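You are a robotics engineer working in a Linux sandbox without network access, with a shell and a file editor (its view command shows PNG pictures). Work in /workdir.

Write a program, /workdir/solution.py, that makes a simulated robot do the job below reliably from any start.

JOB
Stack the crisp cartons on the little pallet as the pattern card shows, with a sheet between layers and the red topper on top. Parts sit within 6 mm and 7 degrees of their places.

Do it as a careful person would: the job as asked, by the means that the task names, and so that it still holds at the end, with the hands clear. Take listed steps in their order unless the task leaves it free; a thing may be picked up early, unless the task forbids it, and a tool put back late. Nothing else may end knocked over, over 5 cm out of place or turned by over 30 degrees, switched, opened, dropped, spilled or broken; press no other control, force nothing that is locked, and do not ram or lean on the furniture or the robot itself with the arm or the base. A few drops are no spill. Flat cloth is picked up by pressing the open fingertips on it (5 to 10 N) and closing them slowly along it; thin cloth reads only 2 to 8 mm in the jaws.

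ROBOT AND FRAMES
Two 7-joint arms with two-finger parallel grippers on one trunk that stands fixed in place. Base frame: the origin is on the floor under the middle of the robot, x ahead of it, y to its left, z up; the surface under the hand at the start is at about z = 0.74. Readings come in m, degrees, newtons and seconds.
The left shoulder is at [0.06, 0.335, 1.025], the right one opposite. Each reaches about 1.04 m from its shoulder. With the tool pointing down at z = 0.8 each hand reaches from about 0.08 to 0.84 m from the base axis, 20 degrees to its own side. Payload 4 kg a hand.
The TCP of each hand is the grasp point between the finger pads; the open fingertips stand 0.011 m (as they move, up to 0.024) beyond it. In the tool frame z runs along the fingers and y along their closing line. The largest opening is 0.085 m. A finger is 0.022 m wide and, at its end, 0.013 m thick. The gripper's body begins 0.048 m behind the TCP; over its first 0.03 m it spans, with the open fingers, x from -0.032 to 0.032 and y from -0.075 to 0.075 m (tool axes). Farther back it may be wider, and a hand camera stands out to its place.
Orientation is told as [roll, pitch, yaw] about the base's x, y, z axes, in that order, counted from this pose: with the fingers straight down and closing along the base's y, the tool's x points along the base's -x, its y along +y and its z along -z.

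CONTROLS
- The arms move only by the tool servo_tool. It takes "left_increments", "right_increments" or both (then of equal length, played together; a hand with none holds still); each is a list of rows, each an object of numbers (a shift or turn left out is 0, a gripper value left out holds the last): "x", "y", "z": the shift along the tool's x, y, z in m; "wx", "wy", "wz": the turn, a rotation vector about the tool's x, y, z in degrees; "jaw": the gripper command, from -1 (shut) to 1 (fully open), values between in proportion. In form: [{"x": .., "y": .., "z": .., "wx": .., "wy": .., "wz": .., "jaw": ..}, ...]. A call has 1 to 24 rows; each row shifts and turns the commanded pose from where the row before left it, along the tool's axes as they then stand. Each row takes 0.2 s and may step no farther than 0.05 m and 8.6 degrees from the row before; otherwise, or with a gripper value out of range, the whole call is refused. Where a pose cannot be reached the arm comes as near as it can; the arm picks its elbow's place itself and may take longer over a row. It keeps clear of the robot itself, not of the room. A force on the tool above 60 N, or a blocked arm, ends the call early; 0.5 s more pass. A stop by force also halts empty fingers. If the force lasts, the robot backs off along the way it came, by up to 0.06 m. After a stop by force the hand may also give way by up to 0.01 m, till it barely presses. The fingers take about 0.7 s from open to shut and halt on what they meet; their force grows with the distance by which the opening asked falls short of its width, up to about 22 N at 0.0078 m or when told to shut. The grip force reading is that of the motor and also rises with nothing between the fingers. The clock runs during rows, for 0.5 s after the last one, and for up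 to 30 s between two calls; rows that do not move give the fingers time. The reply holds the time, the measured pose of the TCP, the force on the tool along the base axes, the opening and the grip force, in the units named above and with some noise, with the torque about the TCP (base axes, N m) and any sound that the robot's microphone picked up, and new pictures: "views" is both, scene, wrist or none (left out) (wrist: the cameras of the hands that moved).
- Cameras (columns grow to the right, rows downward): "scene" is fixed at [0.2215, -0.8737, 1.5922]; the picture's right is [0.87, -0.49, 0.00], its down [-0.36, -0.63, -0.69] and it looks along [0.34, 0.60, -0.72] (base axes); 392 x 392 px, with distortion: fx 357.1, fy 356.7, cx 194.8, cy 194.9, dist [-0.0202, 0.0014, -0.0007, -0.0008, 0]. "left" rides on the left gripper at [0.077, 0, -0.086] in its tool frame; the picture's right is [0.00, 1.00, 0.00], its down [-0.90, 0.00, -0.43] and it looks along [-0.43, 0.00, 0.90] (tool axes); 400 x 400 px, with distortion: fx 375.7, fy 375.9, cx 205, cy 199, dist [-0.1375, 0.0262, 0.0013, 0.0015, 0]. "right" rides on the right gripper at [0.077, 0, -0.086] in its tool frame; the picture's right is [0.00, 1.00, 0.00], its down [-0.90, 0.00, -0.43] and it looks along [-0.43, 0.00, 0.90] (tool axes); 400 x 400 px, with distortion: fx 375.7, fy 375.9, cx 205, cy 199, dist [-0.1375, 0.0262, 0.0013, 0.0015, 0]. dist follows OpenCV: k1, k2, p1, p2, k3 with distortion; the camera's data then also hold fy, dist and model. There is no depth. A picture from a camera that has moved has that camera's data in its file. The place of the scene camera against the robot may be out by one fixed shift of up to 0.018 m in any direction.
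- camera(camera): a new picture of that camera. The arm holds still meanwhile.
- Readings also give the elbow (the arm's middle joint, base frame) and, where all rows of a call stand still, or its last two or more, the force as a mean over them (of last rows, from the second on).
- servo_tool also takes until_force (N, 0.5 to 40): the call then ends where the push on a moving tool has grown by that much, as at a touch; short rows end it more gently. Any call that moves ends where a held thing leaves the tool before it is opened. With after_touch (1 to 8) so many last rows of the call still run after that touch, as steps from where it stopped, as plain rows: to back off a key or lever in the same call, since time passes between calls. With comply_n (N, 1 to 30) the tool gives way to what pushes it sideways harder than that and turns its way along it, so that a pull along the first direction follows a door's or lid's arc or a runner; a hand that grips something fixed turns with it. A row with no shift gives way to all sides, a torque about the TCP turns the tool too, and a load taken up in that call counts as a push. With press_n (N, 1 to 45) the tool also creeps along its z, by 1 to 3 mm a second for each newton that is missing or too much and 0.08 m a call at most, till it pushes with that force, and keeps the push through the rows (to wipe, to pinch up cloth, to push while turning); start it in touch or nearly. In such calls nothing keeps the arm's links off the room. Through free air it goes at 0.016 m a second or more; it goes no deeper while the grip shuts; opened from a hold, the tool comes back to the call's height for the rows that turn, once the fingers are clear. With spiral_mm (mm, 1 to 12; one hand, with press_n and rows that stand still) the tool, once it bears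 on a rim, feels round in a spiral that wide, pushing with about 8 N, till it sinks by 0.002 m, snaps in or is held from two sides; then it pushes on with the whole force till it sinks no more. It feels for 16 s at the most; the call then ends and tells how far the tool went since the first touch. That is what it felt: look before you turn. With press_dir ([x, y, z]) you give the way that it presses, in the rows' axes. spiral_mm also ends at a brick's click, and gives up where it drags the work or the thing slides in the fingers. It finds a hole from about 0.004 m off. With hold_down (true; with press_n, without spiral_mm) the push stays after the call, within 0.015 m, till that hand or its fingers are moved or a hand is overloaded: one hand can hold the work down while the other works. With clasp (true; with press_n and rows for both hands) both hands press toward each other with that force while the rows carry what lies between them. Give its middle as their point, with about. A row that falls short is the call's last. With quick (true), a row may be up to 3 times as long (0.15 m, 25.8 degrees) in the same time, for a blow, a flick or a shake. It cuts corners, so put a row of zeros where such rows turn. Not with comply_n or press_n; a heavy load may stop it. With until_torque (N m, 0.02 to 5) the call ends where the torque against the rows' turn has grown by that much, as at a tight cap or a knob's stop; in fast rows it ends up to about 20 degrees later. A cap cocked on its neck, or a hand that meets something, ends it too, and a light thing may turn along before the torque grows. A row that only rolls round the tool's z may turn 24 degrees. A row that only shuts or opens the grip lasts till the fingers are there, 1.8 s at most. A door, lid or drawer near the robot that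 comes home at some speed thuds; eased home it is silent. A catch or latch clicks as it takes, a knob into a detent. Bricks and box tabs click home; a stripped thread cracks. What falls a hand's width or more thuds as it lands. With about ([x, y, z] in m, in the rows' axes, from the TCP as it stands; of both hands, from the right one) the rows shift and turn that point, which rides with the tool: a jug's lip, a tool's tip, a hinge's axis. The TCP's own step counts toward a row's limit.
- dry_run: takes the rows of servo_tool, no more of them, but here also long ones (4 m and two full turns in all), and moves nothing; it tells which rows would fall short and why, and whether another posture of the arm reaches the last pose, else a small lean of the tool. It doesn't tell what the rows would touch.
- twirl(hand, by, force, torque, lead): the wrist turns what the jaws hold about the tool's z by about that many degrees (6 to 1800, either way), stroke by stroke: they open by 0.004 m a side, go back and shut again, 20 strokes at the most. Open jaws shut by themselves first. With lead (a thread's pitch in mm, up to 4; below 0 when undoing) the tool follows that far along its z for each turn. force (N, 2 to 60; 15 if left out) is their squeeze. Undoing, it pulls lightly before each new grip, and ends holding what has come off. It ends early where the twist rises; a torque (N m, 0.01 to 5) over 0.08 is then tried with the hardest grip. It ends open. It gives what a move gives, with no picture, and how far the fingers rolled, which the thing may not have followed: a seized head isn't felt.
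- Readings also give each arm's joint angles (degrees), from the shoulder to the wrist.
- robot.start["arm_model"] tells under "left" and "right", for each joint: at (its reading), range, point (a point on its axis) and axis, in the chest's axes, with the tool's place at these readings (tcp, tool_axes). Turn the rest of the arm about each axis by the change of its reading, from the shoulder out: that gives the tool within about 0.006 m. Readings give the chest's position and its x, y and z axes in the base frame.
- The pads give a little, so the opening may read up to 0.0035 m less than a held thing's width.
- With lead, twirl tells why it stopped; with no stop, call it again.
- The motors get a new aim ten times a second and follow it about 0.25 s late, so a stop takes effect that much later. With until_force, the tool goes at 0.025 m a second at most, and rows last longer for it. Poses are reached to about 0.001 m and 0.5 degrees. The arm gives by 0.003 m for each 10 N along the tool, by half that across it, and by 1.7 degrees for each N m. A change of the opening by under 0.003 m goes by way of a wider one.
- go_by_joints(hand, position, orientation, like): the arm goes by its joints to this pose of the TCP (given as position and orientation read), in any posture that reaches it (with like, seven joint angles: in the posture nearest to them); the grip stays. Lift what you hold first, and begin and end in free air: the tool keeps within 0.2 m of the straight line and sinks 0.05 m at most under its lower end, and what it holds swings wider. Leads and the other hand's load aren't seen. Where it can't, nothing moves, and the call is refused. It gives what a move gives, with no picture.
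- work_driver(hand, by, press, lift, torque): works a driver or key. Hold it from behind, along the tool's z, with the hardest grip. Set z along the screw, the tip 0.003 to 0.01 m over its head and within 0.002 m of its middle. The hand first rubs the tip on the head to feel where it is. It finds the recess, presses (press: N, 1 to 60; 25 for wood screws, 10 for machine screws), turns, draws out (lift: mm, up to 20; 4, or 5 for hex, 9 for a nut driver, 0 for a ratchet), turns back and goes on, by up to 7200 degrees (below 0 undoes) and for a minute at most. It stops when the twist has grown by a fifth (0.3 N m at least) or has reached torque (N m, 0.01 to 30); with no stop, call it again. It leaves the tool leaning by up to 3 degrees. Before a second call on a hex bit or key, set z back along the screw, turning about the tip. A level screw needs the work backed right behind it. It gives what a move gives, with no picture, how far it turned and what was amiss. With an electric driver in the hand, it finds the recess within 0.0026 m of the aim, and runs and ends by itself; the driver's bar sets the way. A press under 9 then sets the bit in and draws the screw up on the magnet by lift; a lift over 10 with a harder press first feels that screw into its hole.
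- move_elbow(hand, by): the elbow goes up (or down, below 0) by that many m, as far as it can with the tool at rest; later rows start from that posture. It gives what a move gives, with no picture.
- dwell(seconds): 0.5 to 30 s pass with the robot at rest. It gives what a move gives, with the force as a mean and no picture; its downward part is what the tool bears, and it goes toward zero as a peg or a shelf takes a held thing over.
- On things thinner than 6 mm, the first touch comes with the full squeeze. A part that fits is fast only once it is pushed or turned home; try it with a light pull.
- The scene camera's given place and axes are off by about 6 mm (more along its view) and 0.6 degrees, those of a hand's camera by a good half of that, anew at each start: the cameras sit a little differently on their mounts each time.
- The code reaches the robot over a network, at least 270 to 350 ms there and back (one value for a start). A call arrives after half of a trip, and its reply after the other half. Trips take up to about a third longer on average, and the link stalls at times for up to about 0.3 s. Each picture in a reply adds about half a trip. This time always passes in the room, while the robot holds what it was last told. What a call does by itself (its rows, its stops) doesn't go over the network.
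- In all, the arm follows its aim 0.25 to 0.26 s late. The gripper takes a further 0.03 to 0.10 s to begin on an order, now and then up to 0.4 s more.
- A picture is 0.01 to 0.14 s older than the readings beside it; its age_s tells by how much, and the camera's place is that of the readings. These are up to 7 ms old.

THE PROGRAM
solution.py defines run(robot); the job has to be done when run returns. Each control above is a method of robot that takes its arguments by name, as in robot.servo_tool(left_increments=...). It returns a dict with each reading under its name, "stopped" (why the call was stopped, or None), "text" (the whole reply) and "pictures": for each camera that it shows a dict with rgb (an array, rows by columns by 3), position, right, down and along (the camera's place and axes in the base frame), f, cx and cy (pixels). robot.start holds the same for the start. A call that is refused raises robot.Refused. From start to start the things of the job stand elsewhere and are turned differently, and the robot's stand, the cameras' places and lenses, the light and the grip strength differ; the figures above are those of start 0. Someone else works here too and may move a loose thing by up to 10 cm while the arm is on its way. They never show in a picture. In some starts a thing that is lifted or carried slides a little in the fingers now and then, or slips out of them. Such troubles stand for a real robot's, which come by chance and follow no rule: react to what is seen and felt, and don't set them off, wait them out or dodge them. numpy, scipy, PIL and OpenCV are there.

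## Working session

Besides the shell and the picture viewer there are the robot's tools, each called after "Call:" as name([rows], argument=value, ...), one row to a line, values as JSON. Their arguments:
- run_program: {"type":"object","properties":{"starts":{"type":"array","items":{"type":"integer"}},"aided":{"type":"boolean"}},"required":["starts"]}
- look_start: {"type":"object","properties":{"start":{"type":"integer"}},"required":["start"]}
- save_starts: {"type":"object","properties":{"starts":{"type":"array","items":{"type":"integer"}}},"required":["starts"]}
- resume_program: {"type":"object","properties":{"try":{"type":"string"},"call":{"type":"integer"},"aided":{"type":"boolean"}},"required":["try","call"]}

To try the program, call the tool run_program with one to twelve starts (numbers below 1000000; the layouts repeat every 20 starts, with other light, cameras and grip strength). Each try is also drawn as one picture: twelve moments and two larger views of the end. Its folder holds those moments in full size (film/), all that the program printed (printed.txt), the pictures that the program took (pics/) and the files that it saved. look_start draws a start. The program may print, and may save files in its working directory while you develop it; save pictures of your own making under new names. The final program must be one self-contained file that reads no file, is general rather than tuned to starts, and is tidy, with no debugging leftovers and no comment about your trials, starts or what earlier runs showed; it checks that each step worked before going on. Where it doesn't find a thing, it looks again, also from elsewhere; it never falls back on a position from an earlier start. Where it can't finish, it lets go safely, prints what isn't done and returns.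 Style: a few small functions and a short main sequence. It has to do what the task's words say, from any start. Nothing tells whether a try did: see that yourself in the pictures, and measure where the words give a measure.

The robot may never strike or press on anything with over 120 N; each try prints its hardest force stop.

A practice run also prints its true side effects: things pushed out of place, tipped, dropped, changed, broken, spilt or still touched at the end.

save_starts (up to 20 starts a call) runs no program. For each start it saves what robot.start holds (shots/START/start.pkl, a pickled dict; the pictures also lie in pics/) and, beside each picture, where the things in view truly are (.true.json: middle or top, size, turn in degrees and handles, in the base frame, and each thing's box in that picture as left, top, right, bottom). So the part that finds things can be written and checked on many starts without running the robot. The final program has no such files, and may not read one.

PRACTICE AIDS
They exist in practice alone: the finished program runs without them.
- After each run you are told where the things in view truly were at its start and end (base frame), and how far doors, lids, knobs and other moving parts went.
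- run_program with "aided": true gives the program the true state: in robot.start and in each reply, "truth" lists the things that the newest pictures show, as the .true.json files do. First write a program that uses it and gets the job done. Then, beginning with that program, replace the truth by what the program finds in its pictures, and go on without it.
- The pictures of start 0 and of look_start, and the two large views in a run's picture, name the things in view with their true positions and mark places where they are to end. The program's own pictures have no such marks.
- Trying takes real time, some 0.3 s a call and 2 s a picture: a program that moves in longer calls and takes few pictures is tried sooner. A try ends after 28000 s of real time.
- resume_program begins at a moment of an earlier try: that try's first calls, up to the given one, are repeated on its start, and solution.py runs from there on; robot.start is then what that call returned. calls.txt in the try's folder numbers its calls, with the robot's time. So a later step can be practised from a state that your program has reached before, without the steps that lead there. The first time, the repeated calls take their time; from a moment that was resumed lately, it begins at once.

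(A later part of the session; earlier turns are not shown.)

View /workdir/v/m.png

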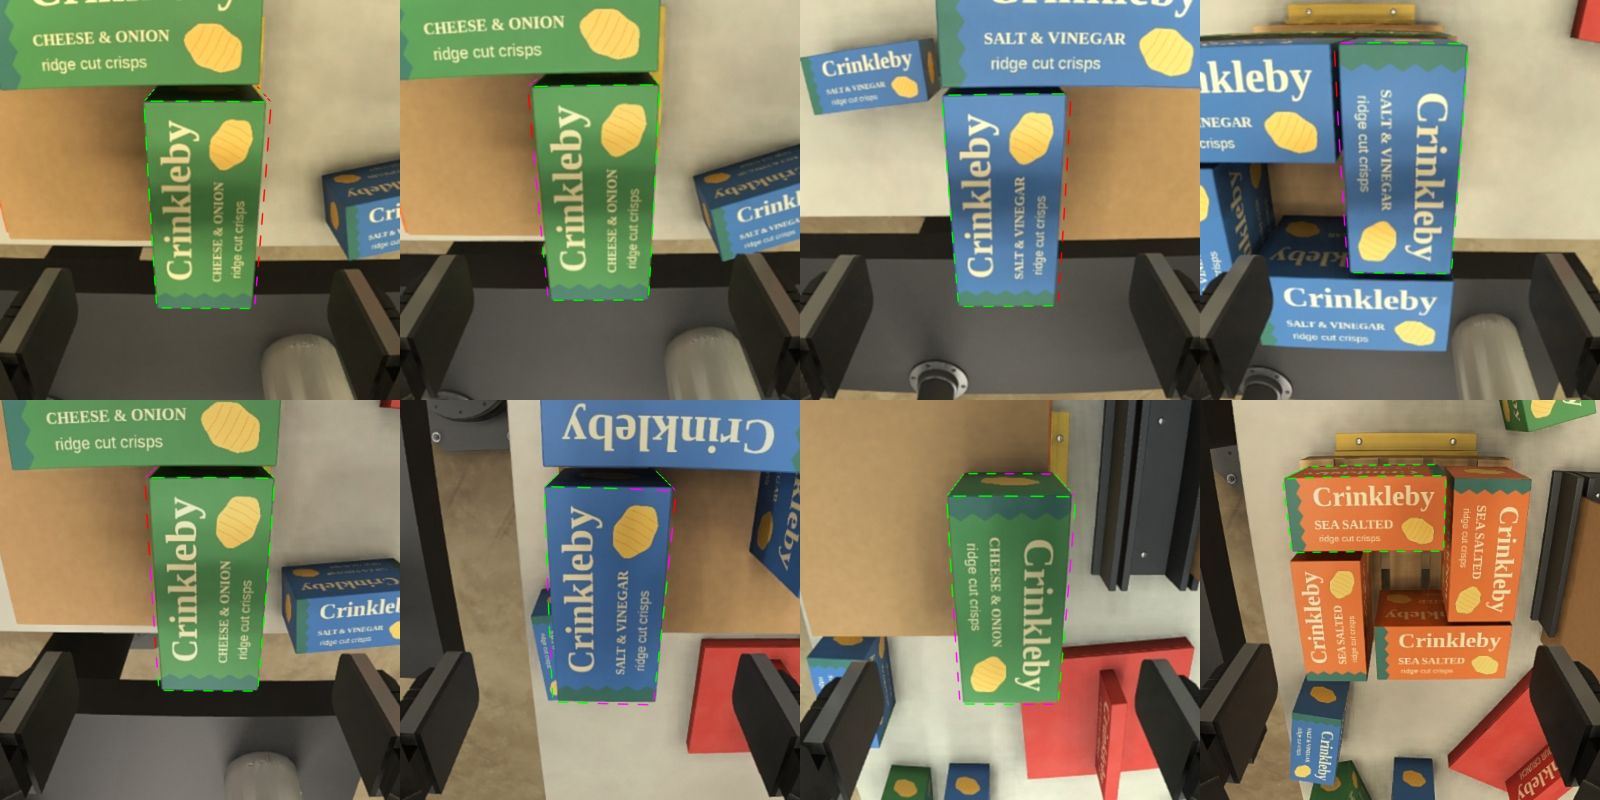

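```bash
cd /workdir && cat src/a_geom.py src/b_vision.py
```

```text
"""Stack the crisp cartons on the pallet as the pattern card shows.

Everything is found with the hand cameras: colours give rough places, and a fit of each thing's
edges gives exact ones (and the error of the cameras' mounts). Lengths are in m, angles in degrees.
"""
import itertools
from collections import namedtuple
from functools import lru_cache

import cv2
import numpy as np
from scipy import ndimage
from scipy.optimize import linear_sum_assignment
from scipy.spatial.transform import Rotation

TABLE = 0.74
CARTON = np.array([0.104, 0.050, 0.066])
SHEET = np.array([0.158, 0.158, 0.003])
PALLET_HEIGHT = 0.032
RACK_TOP = TABLE + 0.04
TOPPER_PLATE = 0.0203
TOPPER_HEIGHT = 0.071
SKIRT = 0.0185    # how far the topper slips down over the top layer

# The pattern card: pinwheels of four, bottom to top; the middle one is mirrored.
LAYERS = (("orange", 1), ("green", -1), ("blue", 1))
COLOURS = tuple(colour for colour, _ in LAYERS)
PINWHEEL = (0.0275, 0.0548)

# Boxes (middle, size) in each thing's own frame.
SHAPES = {colour: [((0, 0, 0), CARTON)] for colour in COLOURS}
SHAPES["sheet"] = [((0, 0, 0), SHEET)]
SHAPES["pallet"] = [((0, 0.0355 * i, 0), (0.170, 0.028, 0)) for i in range(-2, 3)]
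SHAPES["topper"] = [((0, 0, TOPPER_PLATE / 2), (0.172, 0.172, TOPPER_PLATE)),
                    ((0, 0, (TOPPER_HEIGHT + TOPPER_PLATE) / 2),
                     (0.140, 0.014, TOPPER_HEIGHT - TOPPER_PLATE))]

FINGERS_DOWN = np.diag([-1.0, 1.0, -1.0, 1.0])


# ---------------------------------------------------------------- geometry

def frame(x=0.0, y=0.0, z=0.0, roll=0.0, pitch=0.0, yaw=0.0):
    matrix = np.eye(4)
    matrix[:3, :3] = Rotation.from_euler("xyz", [roll, pitch, yaw], degrees=True).as_matrix()
    matrix[:3, 3] = x, y, z
    return matrix


def angles(matrix):
    return Rotation.from_matrix(matrix[:3, :3]).as_euler("xyz", degrees=True)


def inv(matrix):
    return np.linalg.inv(matrix)


def apply(matrix, points):
    return np.asarray(points) @ matrix[:3, :3].T + matrix[:3, 3]


def nudged(matrix, twist):
    """The frame after a shift and a turn (radians) along its own axes."""
    step = frame(*twist[:3])
    step[:3, :3] = Rotation.from_rotvec(twist[3:]).as_matrix()
    return matrix @ step


def shifted(matrix, x=0.0, y=0.0, z=0.0):
    return frame(x, y, z) @ matrix


def boxes_at(pose, shape):
    """Boxes as (frame, half size)."""
    boxes = []
    for middle, size in shape:
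        at = pose.copy()
        at[:3, 3] = apply(pose, middle)
        boxes.append((at, np.array(size) / 2))
    return boxes


def box_edges(shape, spacing):
    """Short pieces of all edges of these boxes: middles, spans and the ways their faces look."""
    middles, spans, faces = [], [], []
    for middle, size in shape:
        for axis in np.flatnonzero(size):
            count = int(np.ceil(size[axis] / spacing))
            steps = [np.unique([-side / 2, side / 2]) for side in size]
            steps[axis] = ((np.arange(count) + 0.5) / count - 0.5) * size[axis]
            for point in itertools.product(*steps):
                middles.append(np.add(middle, point))
                spans.append(np.eye(3)[axis] * size[axis] / count)
                faces.append(np.where(np.less(point, 0), -1, 1) * (np.arange(3) != axis))
    return np.array(middles), np.array(spans), np.array(faces)


def distance(points, boxes):
    """Distance of each point from the nearest box, below zero inside."""
    nearest = np.full(np.shape(points)[:-1], 1.0)
    for at, half in boxes:
        out = np.abs((points - at[:3, 3]) @ at[:3, :3]) - half
        gap = np.linalg.norm(np.maximum(out, 0), axis=-1) + np.minimum(out.max(-1), 0)
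        nearest = np.minimum(nearest, gap)
    return nearest


def hidden(eye, points, boxes, grow):
    """Which points lie behind one of the boxes, seen from the eye."""
    result = np.zeros(len(points), bool)
    rays = points - eye
    end = 1 - 4 * max(grow, 0) / np.linalg.norm(rays, axis=1)
    for at, half in boxes:
        start = ((eye - at[:3, 3]) @ at[:3, :3])[:, None]
        rate = at[:3, :3].T @ rays.T + 1e-12
        reach = np.maximum(half + grow, 0)[:, None]
        one, other = (-reach - start) / rate, (reach - start) / rate
        enter, leave = np.minimum(one, other).max(0), np.maximum(one, other).min(0)
        result |= (enter < leave) & (enter < end) & (leave > 0)
    return result


def fingertip(opening):
    """How far the fingertips stand beyond the TCP."""
    return np.sqrt(0.0575 ** 2 - (opening / 2 - 0.0055) ** 2) - 0.033


def finger_shape(opening):
    tip, shape = fingertip(opening), []
    for side in (-1, 1):
        shape += [((0, side * (opening / 2 + 0.0065), tip - 0.019), (0.022, 0.013, 0.038)),
                  ((0, side * (opening / 2 + 0.018), tip - 0.067), (0.038, 0.032, 0.054))]
    return shape


def hand_shape(opening):
    return finger_shape(opening) + [
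        ((0, 0, -0.095), (0.076, 0.130, 0.070)),        # gripper body
        ((0, 0, -0.240), (0.096, 0.096, 0.240)),        # wrist
        ((0.072, 0, -0.096), (0.064, 0.036, 0.048)),    # camera
        ((0.060, 0, -0.152), (0.040, 0.096, 0.036)),    # housing above the camera
        ((-0.048, 0, -0.100), (0.024, 0.030, 0.040))]   # plug


class Thing:
    def __init__(self, kind, pose):
        self.kind, self.pose = kind, pose
        self.shape = SHAPES[kind]

    @property
    def place(self):
        return self.pose[:3, 3]

    def boxes(self):
        return boxes_at(self.pose, self.shape)


def boxes_of(things, but=None):
    return [box for thing in things if thing is not but for box in thing.boxes()]


# ---------------------------------------------------------------- seeing

# Hue, saturation and brightness (against the table's) after white balance.
TINTS = {"orange": ((9, 26), (0.30, 1), (0.2, 9)), "green": ((95, 190), (0.16, 1), (0.15, 9)),
         "blue": ((200, 235), (0.25, 1), (0.15, 9)), "band": ((150, 200), (0.16, 1), (0.15, 9)),
         "topper": ((-12, 8), (0.40, 1), (0.2, 9)), "sheet": ((23, 34), (0.34, 0.58), (0.2, 1.15)),
         "pallet": ((27, 50), (0.12, 0.42), (0.85, 9))}
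EDGE_PIECE = 0.012
EDGE_CONTRAST = 3.0


class Camera:
    """What is learnt about a hand camera: the error of its mount and its colour of grey."""

    def __init__(self):
        self.mount = np.eye(4)
        self.greys = []

    def learn_grey(self, rgb):
        pixels = rgb[:240:4, ::4].reshape(-1, 3) + 1.0
        top = pixels.max(1)
        grey = pixels[(pixels.min(1) > 0.5 * top) & (top > 110) & (top < 254)]
        if len(self.greys) < 8 and len(grey) > 500:
            self.greys.append(np.median(grey, axis=0))

    @property
    def grey(self):
        return np.median(self.greys, axis=0) if self.greys else np.full(3, 190.0)


class View:
    """One picture of a hand camera."""

    def __init__(self, picture, camera, tool, opening):
        self.camera, self.tool, self.lens = camera, tool, picture
        self.rgb = cv2.GaussianBlur(np.float32(picture["rgb"]), (0, 0), 0.7)
        self.given = frame(*picture["position"])
        self.given[:3, :3] = np.transpose([picture[axis] for axis in ("right", "down", "along")])
        self.fingers = boxes_at(tool, finger_shape(opening))
        self.masks = {}
        camera.learn_grey(self.rgb)

    @property
    def pose(self):
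        return self.given @ self.camera.mount

    def project(self, points):
        local = apply(inv(self.pose), points)
        depth = np.maximum(local[..., 2], 1e-3)
        x, y = np.clip(local[..., 0] / depth, -1.2, 1.2), np.clip(local[..., 1] / depth, -1.2, 1.2)
        k1, k2, p1, p2, k3 = self.lens["dist"]
        r2 = x * x + y * y
        radial = 1 + r2 * (k1 + r2 * (k2 + r2 * k3))
        u = x * radial + 2 * p1 * x * y + p2 * (r2 + 2 * x * x)
        v = y * radial + 2 * p2 * x * y + p1 * (r2 + 2 * y * y)
        return np.stack([self.lens["f"] * u + self.lens["cx"],
                         self.lens["fy"] * v + self.lens["cy"]], -1)

    def shows(self, points, obstacles=()):
        pixels, eye = self.project(points), self.pose[:3, 3]
        seen = ((pixels > 4) & (pixels < np.array(self.rgb.shape[1::-1]) - 5)).all(1)
        low = seen & (pixels[:, 1] > self.lens["cy"])
        seen[low] = ~hidden(eye, 2 * points[low] - eye, self.fingers, 0.001)
        seen[seen] = ~hidden(eye, points[seen], obstacles, 0.0007)
        return seen

    def tinted(self, name):
        hsv = cv2.cvtColor(np.float32(self.rgb / self.camera.grey), cv2.COLOR_RGB2HSV)
        hsv[..., 0] = (hsv[..., 0] + 30) % 360 - 30
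        low, high = np.transpose(TINTS[name])
        return ((hsv >= low) & (hsv <= high)).all(-1)

    def mask(self, kind):
        """Where the picture has this kind's colour; a carton's print counts as carton."""
        if kind not in self.masks:
            mask = self.tinted(kind)
            if kind in COLOURS:
                mask = ndimage.binary_closing(np.pad(mask | self.tinted("band"), 3, "edge"),
                                              iterations=2)[3:-3, 3:-3]
                mask = ndimage.binary_fill_holes(mask)
            self.masks[kind] = np.float32(mask)
        return self.masks[kind]


def sample(image, pixels):
    flat = np.float32(pixels).reshape(-1, 2)
    padded = np.pad(flat, ((0, 512 - len(flat) % 512), (0, 0))).reshape(-1, 512, 2)
    values = cv2.remap(image, padded, None, cv2.INTER_LINEAR, borderMode=cv2.BORDER_REPLICATE)
    return values.reshape(-1, *image.shape[2:])[:len(flat)].reshape(*pixels.shape[:-1], *image.shape[2:])


EDGES = {kind: box_edges(shape, EDGE_PIECE) for kind, shape in SHAPES.items()}


def visible_edges(thing, view, obstacles):
    middles, spans, faces = EDGES[thing.kind]
    rays = apply(inv(thing.pose), view.pose[:3, 3]) - middles
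    middles, spans = apply(thing.pose, middles), spans @ thing.pose[:3, :3].T
    keep = view.shows(middles) & ((rays * faces).max(1) > 0.07 * np.linalg.norm(rays, axis=1))
    if thing.kind == "sheet":
        keep &= middles[:, 2] > RACK_TOP
    keep[keep] = ~hidden(view.pose[:3, 3], middles[keep], thing.boxes(), -0.0002)
    for end in (-0.35, 0.35):
        keep[keep] = view.shows((middles + end * spans)[keep], obstacles)
    keep &= np.linalg.norm(view.project(middles + spans) - view.project(middles), axis=1) > 3
    return middles[keep], spans[keep]


def edge_offsets(view, middles, spans, reach):
    """Normals of the edge pieces in the picture, and how far along them a real edge lies."""
    along = view.project(middles[:, None] + np.linspace(-0.35, 0.35, 5)[:, None] * spans[:, None])
    normals = (along[:, -1] - along[:, 0]) @ [[0, 1], [-1, 0]]
    normals /= np.linalg.norm(normals, axis=1, keepdims=True)
    steps = np.arange(-reach - 1, reach + 1.1, 0.5)
    profile = sample(view.rgb, along[:, :, None] + steps[:, None] * normals[:, None, None]).mean(1)
    slope = np.linalg.norm(profile[:, 2:] - profile[:, :-2], axis=-1)
    before, here, after, steps = slope[:, :-2], slope[:, 1:-1], slope[:, 2:], steps[2:-2]
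    peaks = (here >= before) & (here > after) & (here > EDGE_CONTRAST)
    best = (np.arange(len(here)), (peaks * np.sqrt(here) * np.exp(-(steps / reach) ** 2)).argmax(1))
    fine = (after - before)[best] / np.maximum((2 * here - before - after)[best], 1e-6)
    return normals, np.where(peaks[best], steps[best[1]] + 0.25 * fine, np.nan)


def edge_equations(thing, view, obstacles, reach):
    """Offsets of the edges, and their change with a nudge of the thing and of the camera."""
    middles, spans = visible_edges(thing, view, obstacles)
    if len(middles) == 0:
        return np.zeros(0), np.zeros((0, 6)), np.zeros((0, 6))
    zoom = max(1, 0.25 / np.linalg.norm(view.pose[:3, 3] - thing.place))
    normals, offsets = edge_offsets(view, middles, spans, round(2 * reach * zoom) / 2)
    normals, offsets = normals / zoom, offsets / zoom
    moved = view.project(middles[:, None] + 1e-5 * np.eye(3)) - view.project(middles)[:, None]
    pull = np.einsum("nij,nj->ni", moved, normals) / 1e-5
    rates = []
    for pose in (thing.pose, view.pose):
        local = pull @ pose[:3, :3]
        rates.append(np.hstack([local, np.cross(apply(inv(pose), middles), local)]))
    return offsets, rates[0], -rates[1]


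def resting(thing):
    """The nudges that keep a thing on its support: two shifts and a turn about the vertical."""
    axes = thing.pose[:3, :3]
    return np.transpose([[*axes[0], 0, 0, 0], [*axes[1], 0, 0, 0], [0, 0, 0, *axes[2]]])


def gripped(thing):
    """The nudges that the fingers leave to a held thing."""
    return np.eye(6)[:, [0, 1, 2, 4]]


def fit(things, views, others=(), reaches=(6, 4, 3, 2, 2), freedom=resting, cameras=()):
    """Move the things (and the cameras' mounts) till their edges match the pictures."""
    for reach in reaches:
        ways = [freedom(thing) for thing in things]
        starts = np.cumsum([0] + [way.shape[1] for way in ways] + [6] * len(cameras))
        rows, offsets = [], []
        for i, thing in enumerate(things):
            near = [other for other in [*things, *others]
                    if np.linalg.norm(other.place - thing.place) < 0.3]
            obstacles = boxes_of(near, but=thing)
            for view in views:
                offset, by_thing, by_camera = edge_equations(thing, view, obstacles, reach)
                row = np.zeros((len(offset), starts[-1]))
                row[:, starts[i]:starts[i + 1]] = by_thing @ ways[i]
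                if view.camera in cameras:
                    first = starts[len(things) + cameras.index(view.camera)]
                    row[:, first:first + 6] = by_camera
                rows.append(row[np.isfinite(offset)])
                offsets.append(offset[np.isfinite(offset)])
        step = np.split(robust_solve(np.vstack(rows), np.concatenate(offsets), reach / 4), starts[1:])
        for thing, way, part in zip(things, ways, step):
            thing.pose = nudged(thing.pose, way @ part)
        for camera, part in zip(cameras, step[len(things):]):
            camera.mount = nudged(camera.mount, part)


def aim(camera, cartons, views):
    """Turns the camera's mount till the cartons' outlines fall on their colours."""
    scores, reach = 0, 18
    for view, colour in itertools.product(views, COLOURS):
        model = np.zeros_like(view.mask(colour))
        for points in (apply(thing.pose, EDGES[colour][0]) for thing in cartons if thing.kind == colour):
            if view.camera is camera and view.shows(points).any():
                cv2.fillConvexPoly(model, cv2.convexHull(np.int32(view.project(points) + 0.5)), 1)
        scores += cv2.matchTemplate(view.mask(colour), model[reach:-reach, reach:-reach], cv2.TM_CCORR)
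    down, right = np.subtract(np.unravel_index(scores.argmax(), scores.shape), reach) / views[0].lens["f"]
    camera.mount = nudged(camera.mount, (0, 0, 0, down, -right, 0))


def robust_solve(rows, offsets, scale):
    step, damping = np.zeros(rows.shape[1]), 2000 * np.eye(rows.shape[1])
    for width in (4 * scale, 2 * scale, scale, scale):
        weighted = rows.T / (1 + ((offsets - rows @ step) / width) ** 2)
        step = np.linalg.solve(weighted @ rows + damping, weighted @ offsets)
    return step


def support(thing, views, others):
    """The visible edge pieces that the pictures bear out: their lead over the rest, and their share."""
    obstacles = boxes_of(others, but=thing)
    offsets = np.concatenate([edge_equations(thing, view, obstacles, 2.5)[0] for view in views])
    hits = np.sum(np.abs(np.nan_to_num(offsets, nan=9)) < 1.3)
    return 2 * hits - len(offsets), hits / max(len(offsets), 10)


def edge_field(view):
    """How clearly the picture has an edge near each pixel, and which way (as a doubled angle)."""
    dx, dy = (cv2.Sobel(view.rgb, -1, *order) / 8 for order in ((1, 0), (0, 1)))
    field = np.dstack([(dx * dx - dy * dy).sum(-1), 2 * (dx * dy).sum(-1)])
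    return cv2.GaussianBlur(field / ((dx * dx + dy * dy).sum(-1, keepdims=True) + 30), (0, 0), 2.5)


def after_nudges(thing, points, twists):
    """Where these points of the thing would be after each of the nudges."""
    return apply(thing.pose, points @ Rotation.from_rotvec(-twists[:, 3:]).as_matrix() + twists[:, None, :3])


def edge_matches(thing, views, others, twists):
    """How well the thing's edges match the pictures after each of these nudges."""
    scores = np.zeros(len(twists))
    for view in views:
        middles, spans = visible_edges(thing, view, boxes_of(others, but=thing))
        if len(middles):
            ends = [apply(inv(thing.pose), middles + end * spans) for end in (0, 0.1)]
            here, ahead = (view.project(after_nudges(thing, end, twists)) for end in ends)
            across = 2 * np.arctan2(*np.moveaxis(ahead - here, -1, 0))
            field = sample(edge_field(view), here)
            scores += (field[..., 0] * np.cos(across) - field[..., 1] * np.sin(across)).sum(1)
    return scores


def locate(thing, views, others, freedom=resting, spread=(0.02, 0.02, 0.3)):
    """Fits the thing, if need be after a search round its supposed pose.

    Gives the share of its visible edges that the pictures bear out."""
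    others = [other for other in others if other is not thing]

    def trial(pose):
        twin = Thing(thing.kind, pose)
        fit([twin], views, others, (4, 3, 2, 2), freedom)
        return *support(twin, views, others), twin.pose

    trials = [trial(thing.pose)]
    if trials[0][0] < 22 or trials[0][1] < 0.85:
        nudges = np.random.default_rng(0).uniform(-1, 1, (12000 // len(views), len(spread)))
        twists = nudges * spread @ freedom(thing).T
        scores = edge_matches(thing, views, others, twists)
        for _ in range(6 if len(views) < 3 else 2):
            best = scores.argmax()
            trials.append(trial(nudged(thing.pose, twists[best])))
            scores[np.abs(nudges - nudges[best])[:, [0, -2, -1]].max(1) < 0.15] = -np.inf
    _, share, thing.pose = max(trials, key=lambda result: result[0])
    return share


def print_of(view, blur):
    """The picture's print, without slow changes of light and sheen."""
    return cv2.GaussianBlur(view.rgb, (0, 0), blur) - cv2.GaussianBlur(view.rgb, (0, 0), 3 * blur)


def follow_slide(thing, then, pose_then, now):
    """Moves a held thing till its print looks now as it did then. Gives how alike they are."""
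    middle, size = thing.shape[-1]
    grid = np.meshgrid(np.linspace(-0.44, 0.44, 36), np.linspace(-0.37, 0.37, 16), 0.5)
    points = middle + np.stack(grid, -1).reshape(-1, 3) * size
    pixels = then.project(apply(pose_then, points))
    shown = np.maximum(pixels, now.project(apply(thing.pose, points)))[:, 1] < 350
    points, pixels = points[shown], pixels[shown]
    random, centre = np.random.default_rng(0), points.mean(0)
    for scale in 0.6 ** np.arange(8):
        twists = random.uniform(-scale, scale, (5000 if scale == 1 else 500, 6)) * SLIDE
        twists[0] = 0
        twists[:, :3] += centre - Rotation.from_rotvec(twists[:, 3:]).apply(centre)
        known = sample(print_of(then, 2 + 7 * scale), pixels)
        seen = sample(print_of(now, 2 + 7 * scale), now.project(after_nudges(thing, points, twists)))
        known, seen = known - known.mean(0), seen - seen.mean(1, keepdims=True)
        alike = (known * seen).sum((1, 2)) / np.sqrt((known ** 2).sum() * (seen ** 2).sum((1, 2)) + 1)
        thing.pose = nudged(thing.pose, twists[alike.argmax()])
    return alike.max()


SLIDE = (0.025, 0.002, 0.03, 0, 0.5, 0)
CELL = 0.003
BENCH = ((0.12, 0.82), (-0.85, 0.55))


def bench_grid(height):
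    xs, ys = (np.arange(low, high, CELL) for low, high in BENCH)
    return np.stack(np.meshgrid(xs, ys, [height], indexing="ij"), -1)[:, :, 0]


def colour_map(kind, views, height, others):
    """On a level plane over the bench: the share of the views that see this kind's colour."""
    grid = bench_grid(height)
    points = grid.reshape(-1, 3)
    votes, voters = np.zeros(len(points)), np.zeros(len(points))
    tall = [(at, half) for at, half in boxes_of(others)
            if at[2, 3] + np.abs(at[2, :3]) @ half > height + 0.01]
    for view in views:
        seen = view.shows(points, tall)
        votes[seen] += sample(view.mask(kind), view.project(points[seen]))
        voters += seen
    return np.float32((votes / (voters + 0.1)) ** 2).reshape(grid.shape[:2])


def outline_kernel(thing):
    """Positive on the thing's footprint, negative on a rim round it."""
    span = np.arange(-45, 46) * CELL
    points = np.stack(np.meshgrid(span, span, [0], indexing="ij"), -1)[:, :, 0]
    columns = [(shifted(at, z=-at[2, 3]), half + np.abs(at[2, :3])) for at, half in thing.boxes()]
    gap = distance(points, columns)
    inside, rim = gap < CELL / 2, (gap >= CELL / 2) & (gap < 0.014)
    return np.float32(inside / inside.sum() - rim / rim.sum())


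def guesses(kind, lie, height, views, others, count):
    """The likeliest places for a thing that lies like this, by its colour at this height."""
    colours, yaws = colour_map(kind, views, height, others), np.arange(0, 180, 5)
    scores = np.array([cv2.filter2D(colours, -1, outline_kernel(Thing(kind, frame(yaw=yaw) @ lie)),
                                    borderType=cv2.BORDER_CONSTANT) for yaw in yaws])
    best, found = scores.max(0), []
    best[distance(bench_grid(height), boxes_of(others)) < 0.002] = 0
    while len(found) < count and best.max() > 0.15:
        i, j = np.unravel_index(best.argmax(), best.shape)
        at = frame(BENCH[0][0] + i * CELL, BENCH[1][0] + j * CELL, yaw=yaws[scores[:, i, j].argmax()])
        found.append(Thing(kind, at @ lie))
        best[distance(bench_grid(height), found[-1].boxes()) < 0.024] = 0
    return found
```

```bash
cd /workdir && cat src/c_motion.py
```

```text
# ---------------------------------------------------------------- moving

WRIST = 0.31              # from the TCP back to the middle of the wrist
REACH = (0.255, 0.730)    # of the wrist from the shoulder
MARGIN = 0.025            # kept round everything on the way
SAG = 0.03                # kept under a load besides
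HOVER = 0.06              # over a grip, for a last look
OPEN = 0.085


class Mishap(Exception):
    """A step didn't work; the job may go on after another look."""


@lru_cache(maxsize=None)
def hand_points(opening):
    return box_edges(hand_shape(opening), 0.008)[0]


def headroom(points, things):
    """How far these points have to rise to pass over the things and over any stray carton."""
    floor = np.full(len(points), TABLE + CARTON[2])
    for at, half in boxes_of(things):
        top = at[2, 3] + np.abs(at[2, :3]) @ half
        if top > floor.min() + 0.002:
            over = distance(points * (1, 1, 0) + (0, 0, at[2, 3]), [(at, half)]) < MARGIN
            floor[over] = np.maximum(floor[over], top)
    return np.max(floor + MARGIN - points[:, 2])


def rows_through(tools):
    """Rows for servo_tool that lead from the first of these poses straight through the others."""
    rows = []
    for last, tool in zip(tools, tools[1:]):
        step = inv(last) @ tool
        turn = Rotation.from_matrix(step[:3, :3]).as_rotvec(degrees=True)
        count = int(max(np.linalg.norm(step[:3, 3]) / 0.04, np.linalg.norm(turn) / 8.4)) + 1
        for i in range(count):
            shift = Rotation.from_rotvec(-turn * i / count, degrees=True).apply(step[:3, 3])
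            rows.append(dict(zip(("x", "y", "z", "wx", "wy", "wz"), (np.r_[shift, turn] / count).tolist())))
    return rows


class Arm:
    def __init__(self, robot, side):
        self.robot, self.side, self.reading = robot, side, robot.start
        self.sign = 1 if side == "left" else -1
        self.shoulder = np.array([0.06, 0.335 * self.sign, 1.025])
        self.home = frame(0.42, 0.60 * self.sign, 1.08, yaw=150 * self.sign) @ FINGERS_DOWN
        self.camera = Camera()
        self.load = None    # the thing in the fingers
        self.grip = None    # the tool's pose in that thing's frame
        self.taken = None   # the hand's picture of the thing as it was gripped, and its pose then

    @property
    def tool(self):
        position, orientation = (self.reading[f"{self.side}_{name}"] for name in ("position", "orientation"))
        return frame(*position, *orientation) @ FINGERS_DOWN

    @property
    def opening(self):
        return self.reading[f"{self.side}_grip_width"]

    def bearing(self, tool):
        """The wrist's place from the shoulder, and how far the last joint is wound up (0 to 360)."""
        wrist = apply(tool, (0, 0, -WRIST)) - self.shoulder
        heading = np.degrees(np.arctan2(wrist[1], wrist[0]))
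        return wrist, (self.sign * (angles(tool @ FINGERS_DOWN)[2] - heading) + 20) % 360 - 20, heading

    def strain(self, tool):
        """0 for a pose that is easy to work at, more near the arm's limits, infinite beyond them."""
        wrist, wind, _ = self.bearing(tool)
        low, high = np.linalg.norm(wrist), np.linalg.norm(wrist + (0, 0, CARTON[2] + MARGIN + SAG))
        if low < REACH[0] or high > REACH[1] or abs(wind - 180) > 145:
            return np.inf
        stretch = max(0, high - 0.67) + max(0, 0.29 - np.hypot(*wrist[:2]))
        return stretch / 0.04 + max(0, abs(wind - 180) - 110) / 50

    def outline(self, tool):
        """Points on the hand, and on the load as low as it may come by sliding."""
        points = apply(tool, hand_points(round(self.opening, 3)))
        if self.load:
            points = np.vstack([points, apply(shifted(tool @ inv(self.grip), z=-SAG), EDGES[self.load.kind][0])])
        return points

    def route(self, goal, things):
        """Poses that swing round the shoulder to the goal, just high enough to clear everything."""
        ends = []
        for tool in (self.tool, goal):
            x, y, _ = tool[:3, 3] - self.shoulder
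            _, wind, heading = self.bearing(tool)
            ends.append(np.r_[np.hypot(x, y), np.arctan2(y, x), tool[2, 3],
                              angles(tool @ FINGERS_DOWN)[:2], heading + self.sign * wind])
        count = int(max(np.linalg.norm((goal - self.tool)[:3, 3]) / 0.028,
                        np.linalg.norm((ends[1] - ends[0])[3:]) / 8)) + 2
        tools = [frame(*self.shoulder[:2] + radius * np.array([np.cos(swing), np.sin(swing)]), *rest)
                 @ FINGERS_DOWN for radius, swing, *rest in np.linspace(*ends, count)]
        heights = [tool[2, 3] + max(0, headroom(self.outline(tool), things)) for tool in tools]
        apart = np.abs(np.arange(count) - np.arange(count)[:, None])
        for tool, height in zip(tools, (heights - 0.025 * np.maximum(apart - 1, 0)).max(1)):
            tool[2, 3] = height
        return tools

    def play(self, rows, **options):
        """Runs the rows; gives why they were stopped, if they were."""
        for first in range(0, len(rows), 24):
            self.reading = self.robot.servo_tool(**{f"{self.side}_increments": rows[first:first + 24]}, **options)
            if self.load:
                self.load.pose = self.tool @ inv(self.grip)
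                if not self.holds(self.load):
                    lost, self.load = self.load, None
                    lost.pose = frame(z=-1)
                    raise Mishap(f"the {lost.kind} part left the fingers")
            if self.reading["stopped"]:
                return self.reading["stopped"]
        return None

    def holds(self, thing):
        least, most = GRIPS[thing.kind].held
        return least < self.opening < most

    def move(self, *tools, **options):
        if self.play(rows_through([self.tool, *tools]), **options):
            raise Mishap("the hand met something on its way")

    def settle(self, tool):
        for _ in range(4):
            self.move(tool)
            error = inv(tool) @ self.tool
            if np.linalg.norm(error[:3, 3]) < 0.0007 and np.abs(angles(error)).max() < 0.5:
                return
        if np.linalg.norm(error[:3, 3]) > 0.003:
            raise Mishap("the hand doesn't reach its place")

    def feel(self, tool, force):
        """Goes slowly to this pose or to a touch; gives the distance that is left."""
        self.play(rows_through([self.tool, tool]), until_force=force)
        return np.linalg.norm((tool - self.tool)[:3, 3])

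    def set_fingers(self, opening):
        if abs(opening - self.opening) > 0.001:
            self.play([{"jaw": 2 * opening / OPEN - 1}, {"x": 0}])

    def look(self):
        self.play([{"x": 0}] * 2, views="wrist")
        return View(self.reading["pictures"][self.side], self.camera, self.tool, self.opening)


# ---------------------------------------------------------------- planning

# The TCP's height in the thing's frame, the openings to come with, the opening to ask for,
# the readings that tell of a hold, and the grips along it that may be used.
Grip = namedtuple("Grip", "height openings squeeze held shifts")
GRIPS = {colour: Grip(0.023, (0.074, 0.066, 0.061, 0.057, 0.0545), 0.045, (0.0465, 0.054), (0, -0.014, 0.014))
         for colour in COLOURS}
GRIPS["sheet"] = Grip(0.073, (0.030,), 0, (0.001, 0.007), (0,))
GRIPS["topper"] = Grip(0.062, (0.050,), 0.008, (0.0095, 0.02), (0,))
RELEASE = 0.010    # how much wider than a thing the fingers open to let it go

Plan = namedtuple("Plan", "cost arm thing grip opening place")


def clearance(points, things):
    low = points[points[:, 2] < points[:, 2].min() + 0.25]
    near = [thing for thing in things if np.linalg.norm((thing.place - low.mean(0))[:2]) < 0.24]
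    return distance(low, boxes_of(near)).min()


def tightness(gap):
    return np.inf if gap < 0.001 else max(0, 0.008 - gap) / 0.003


def place_gap(thing, grip, place, others):
    """The least room round the hand and the thing when it is set down here."""
    width = thing.shape[-1][1][1]
    waist = EDGES[thing.kind][0] * (1, 1, 0.1) + (0, 0, 0.027)
    return min(clearance(apply(place @ grip, hand_points(width + RELEASE)), others),
               clearance(apply(place, waist), others) + 0.002)


def plans(arms, thing, place, things):
    """All ways in which one hand can bring the thing to this place, or to it turned about."""
    others, spec = [other for other in things if other is not thing], GRIPS[thing.kind]
    width = thing.shape[-1][1][1]
    for shift, lean, yaw in itertools.product(spec.shifts, (0, -25, 25), (0, 180)):
        grip = frame(x=shift, z=spec.height, pitch=lean) @ frame(yaw=yaw) @ FINGERS_DOWN
        gap, opening = max((min(clearance(apply(thing.pose @ grip, hand_points(opening)), others),
                                (opening - width) / 2), opening) for opening in spec.openings)
        for goal in (place, place @ frame(yaw=180)):
            cost = abs(shift) / 0.02 + abs(lean) / 12 + tightness(gap) + tightness(place_gap(thing, grip, goal, others))
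            for arm in arms:
                strain = arm.strain(thing.pose @ grip) + arm.strain(goal @ grip)
                yield Plan(cost + strain, arm, thing, grip, opening, goal)


def least_strain(arms, thing, place):
    """A rough cost of bringing the thing to this place, by reach alone."""
    grips = [frame(z=GRIPS[thing.kind].height, yaw=yaw) @ FINGERS_DOWN for yaw in (0, 180)]
    return min(6, *(sum(min(arm.strain(pose @ grip) for grip in grips) for pose in (thing.pose, place))
                    for arm in arms))


def cheapest(options):
    return min((plan for plan in options if plan.cost < np.inf), key=lambda plan: plan.cost, default=None)
```

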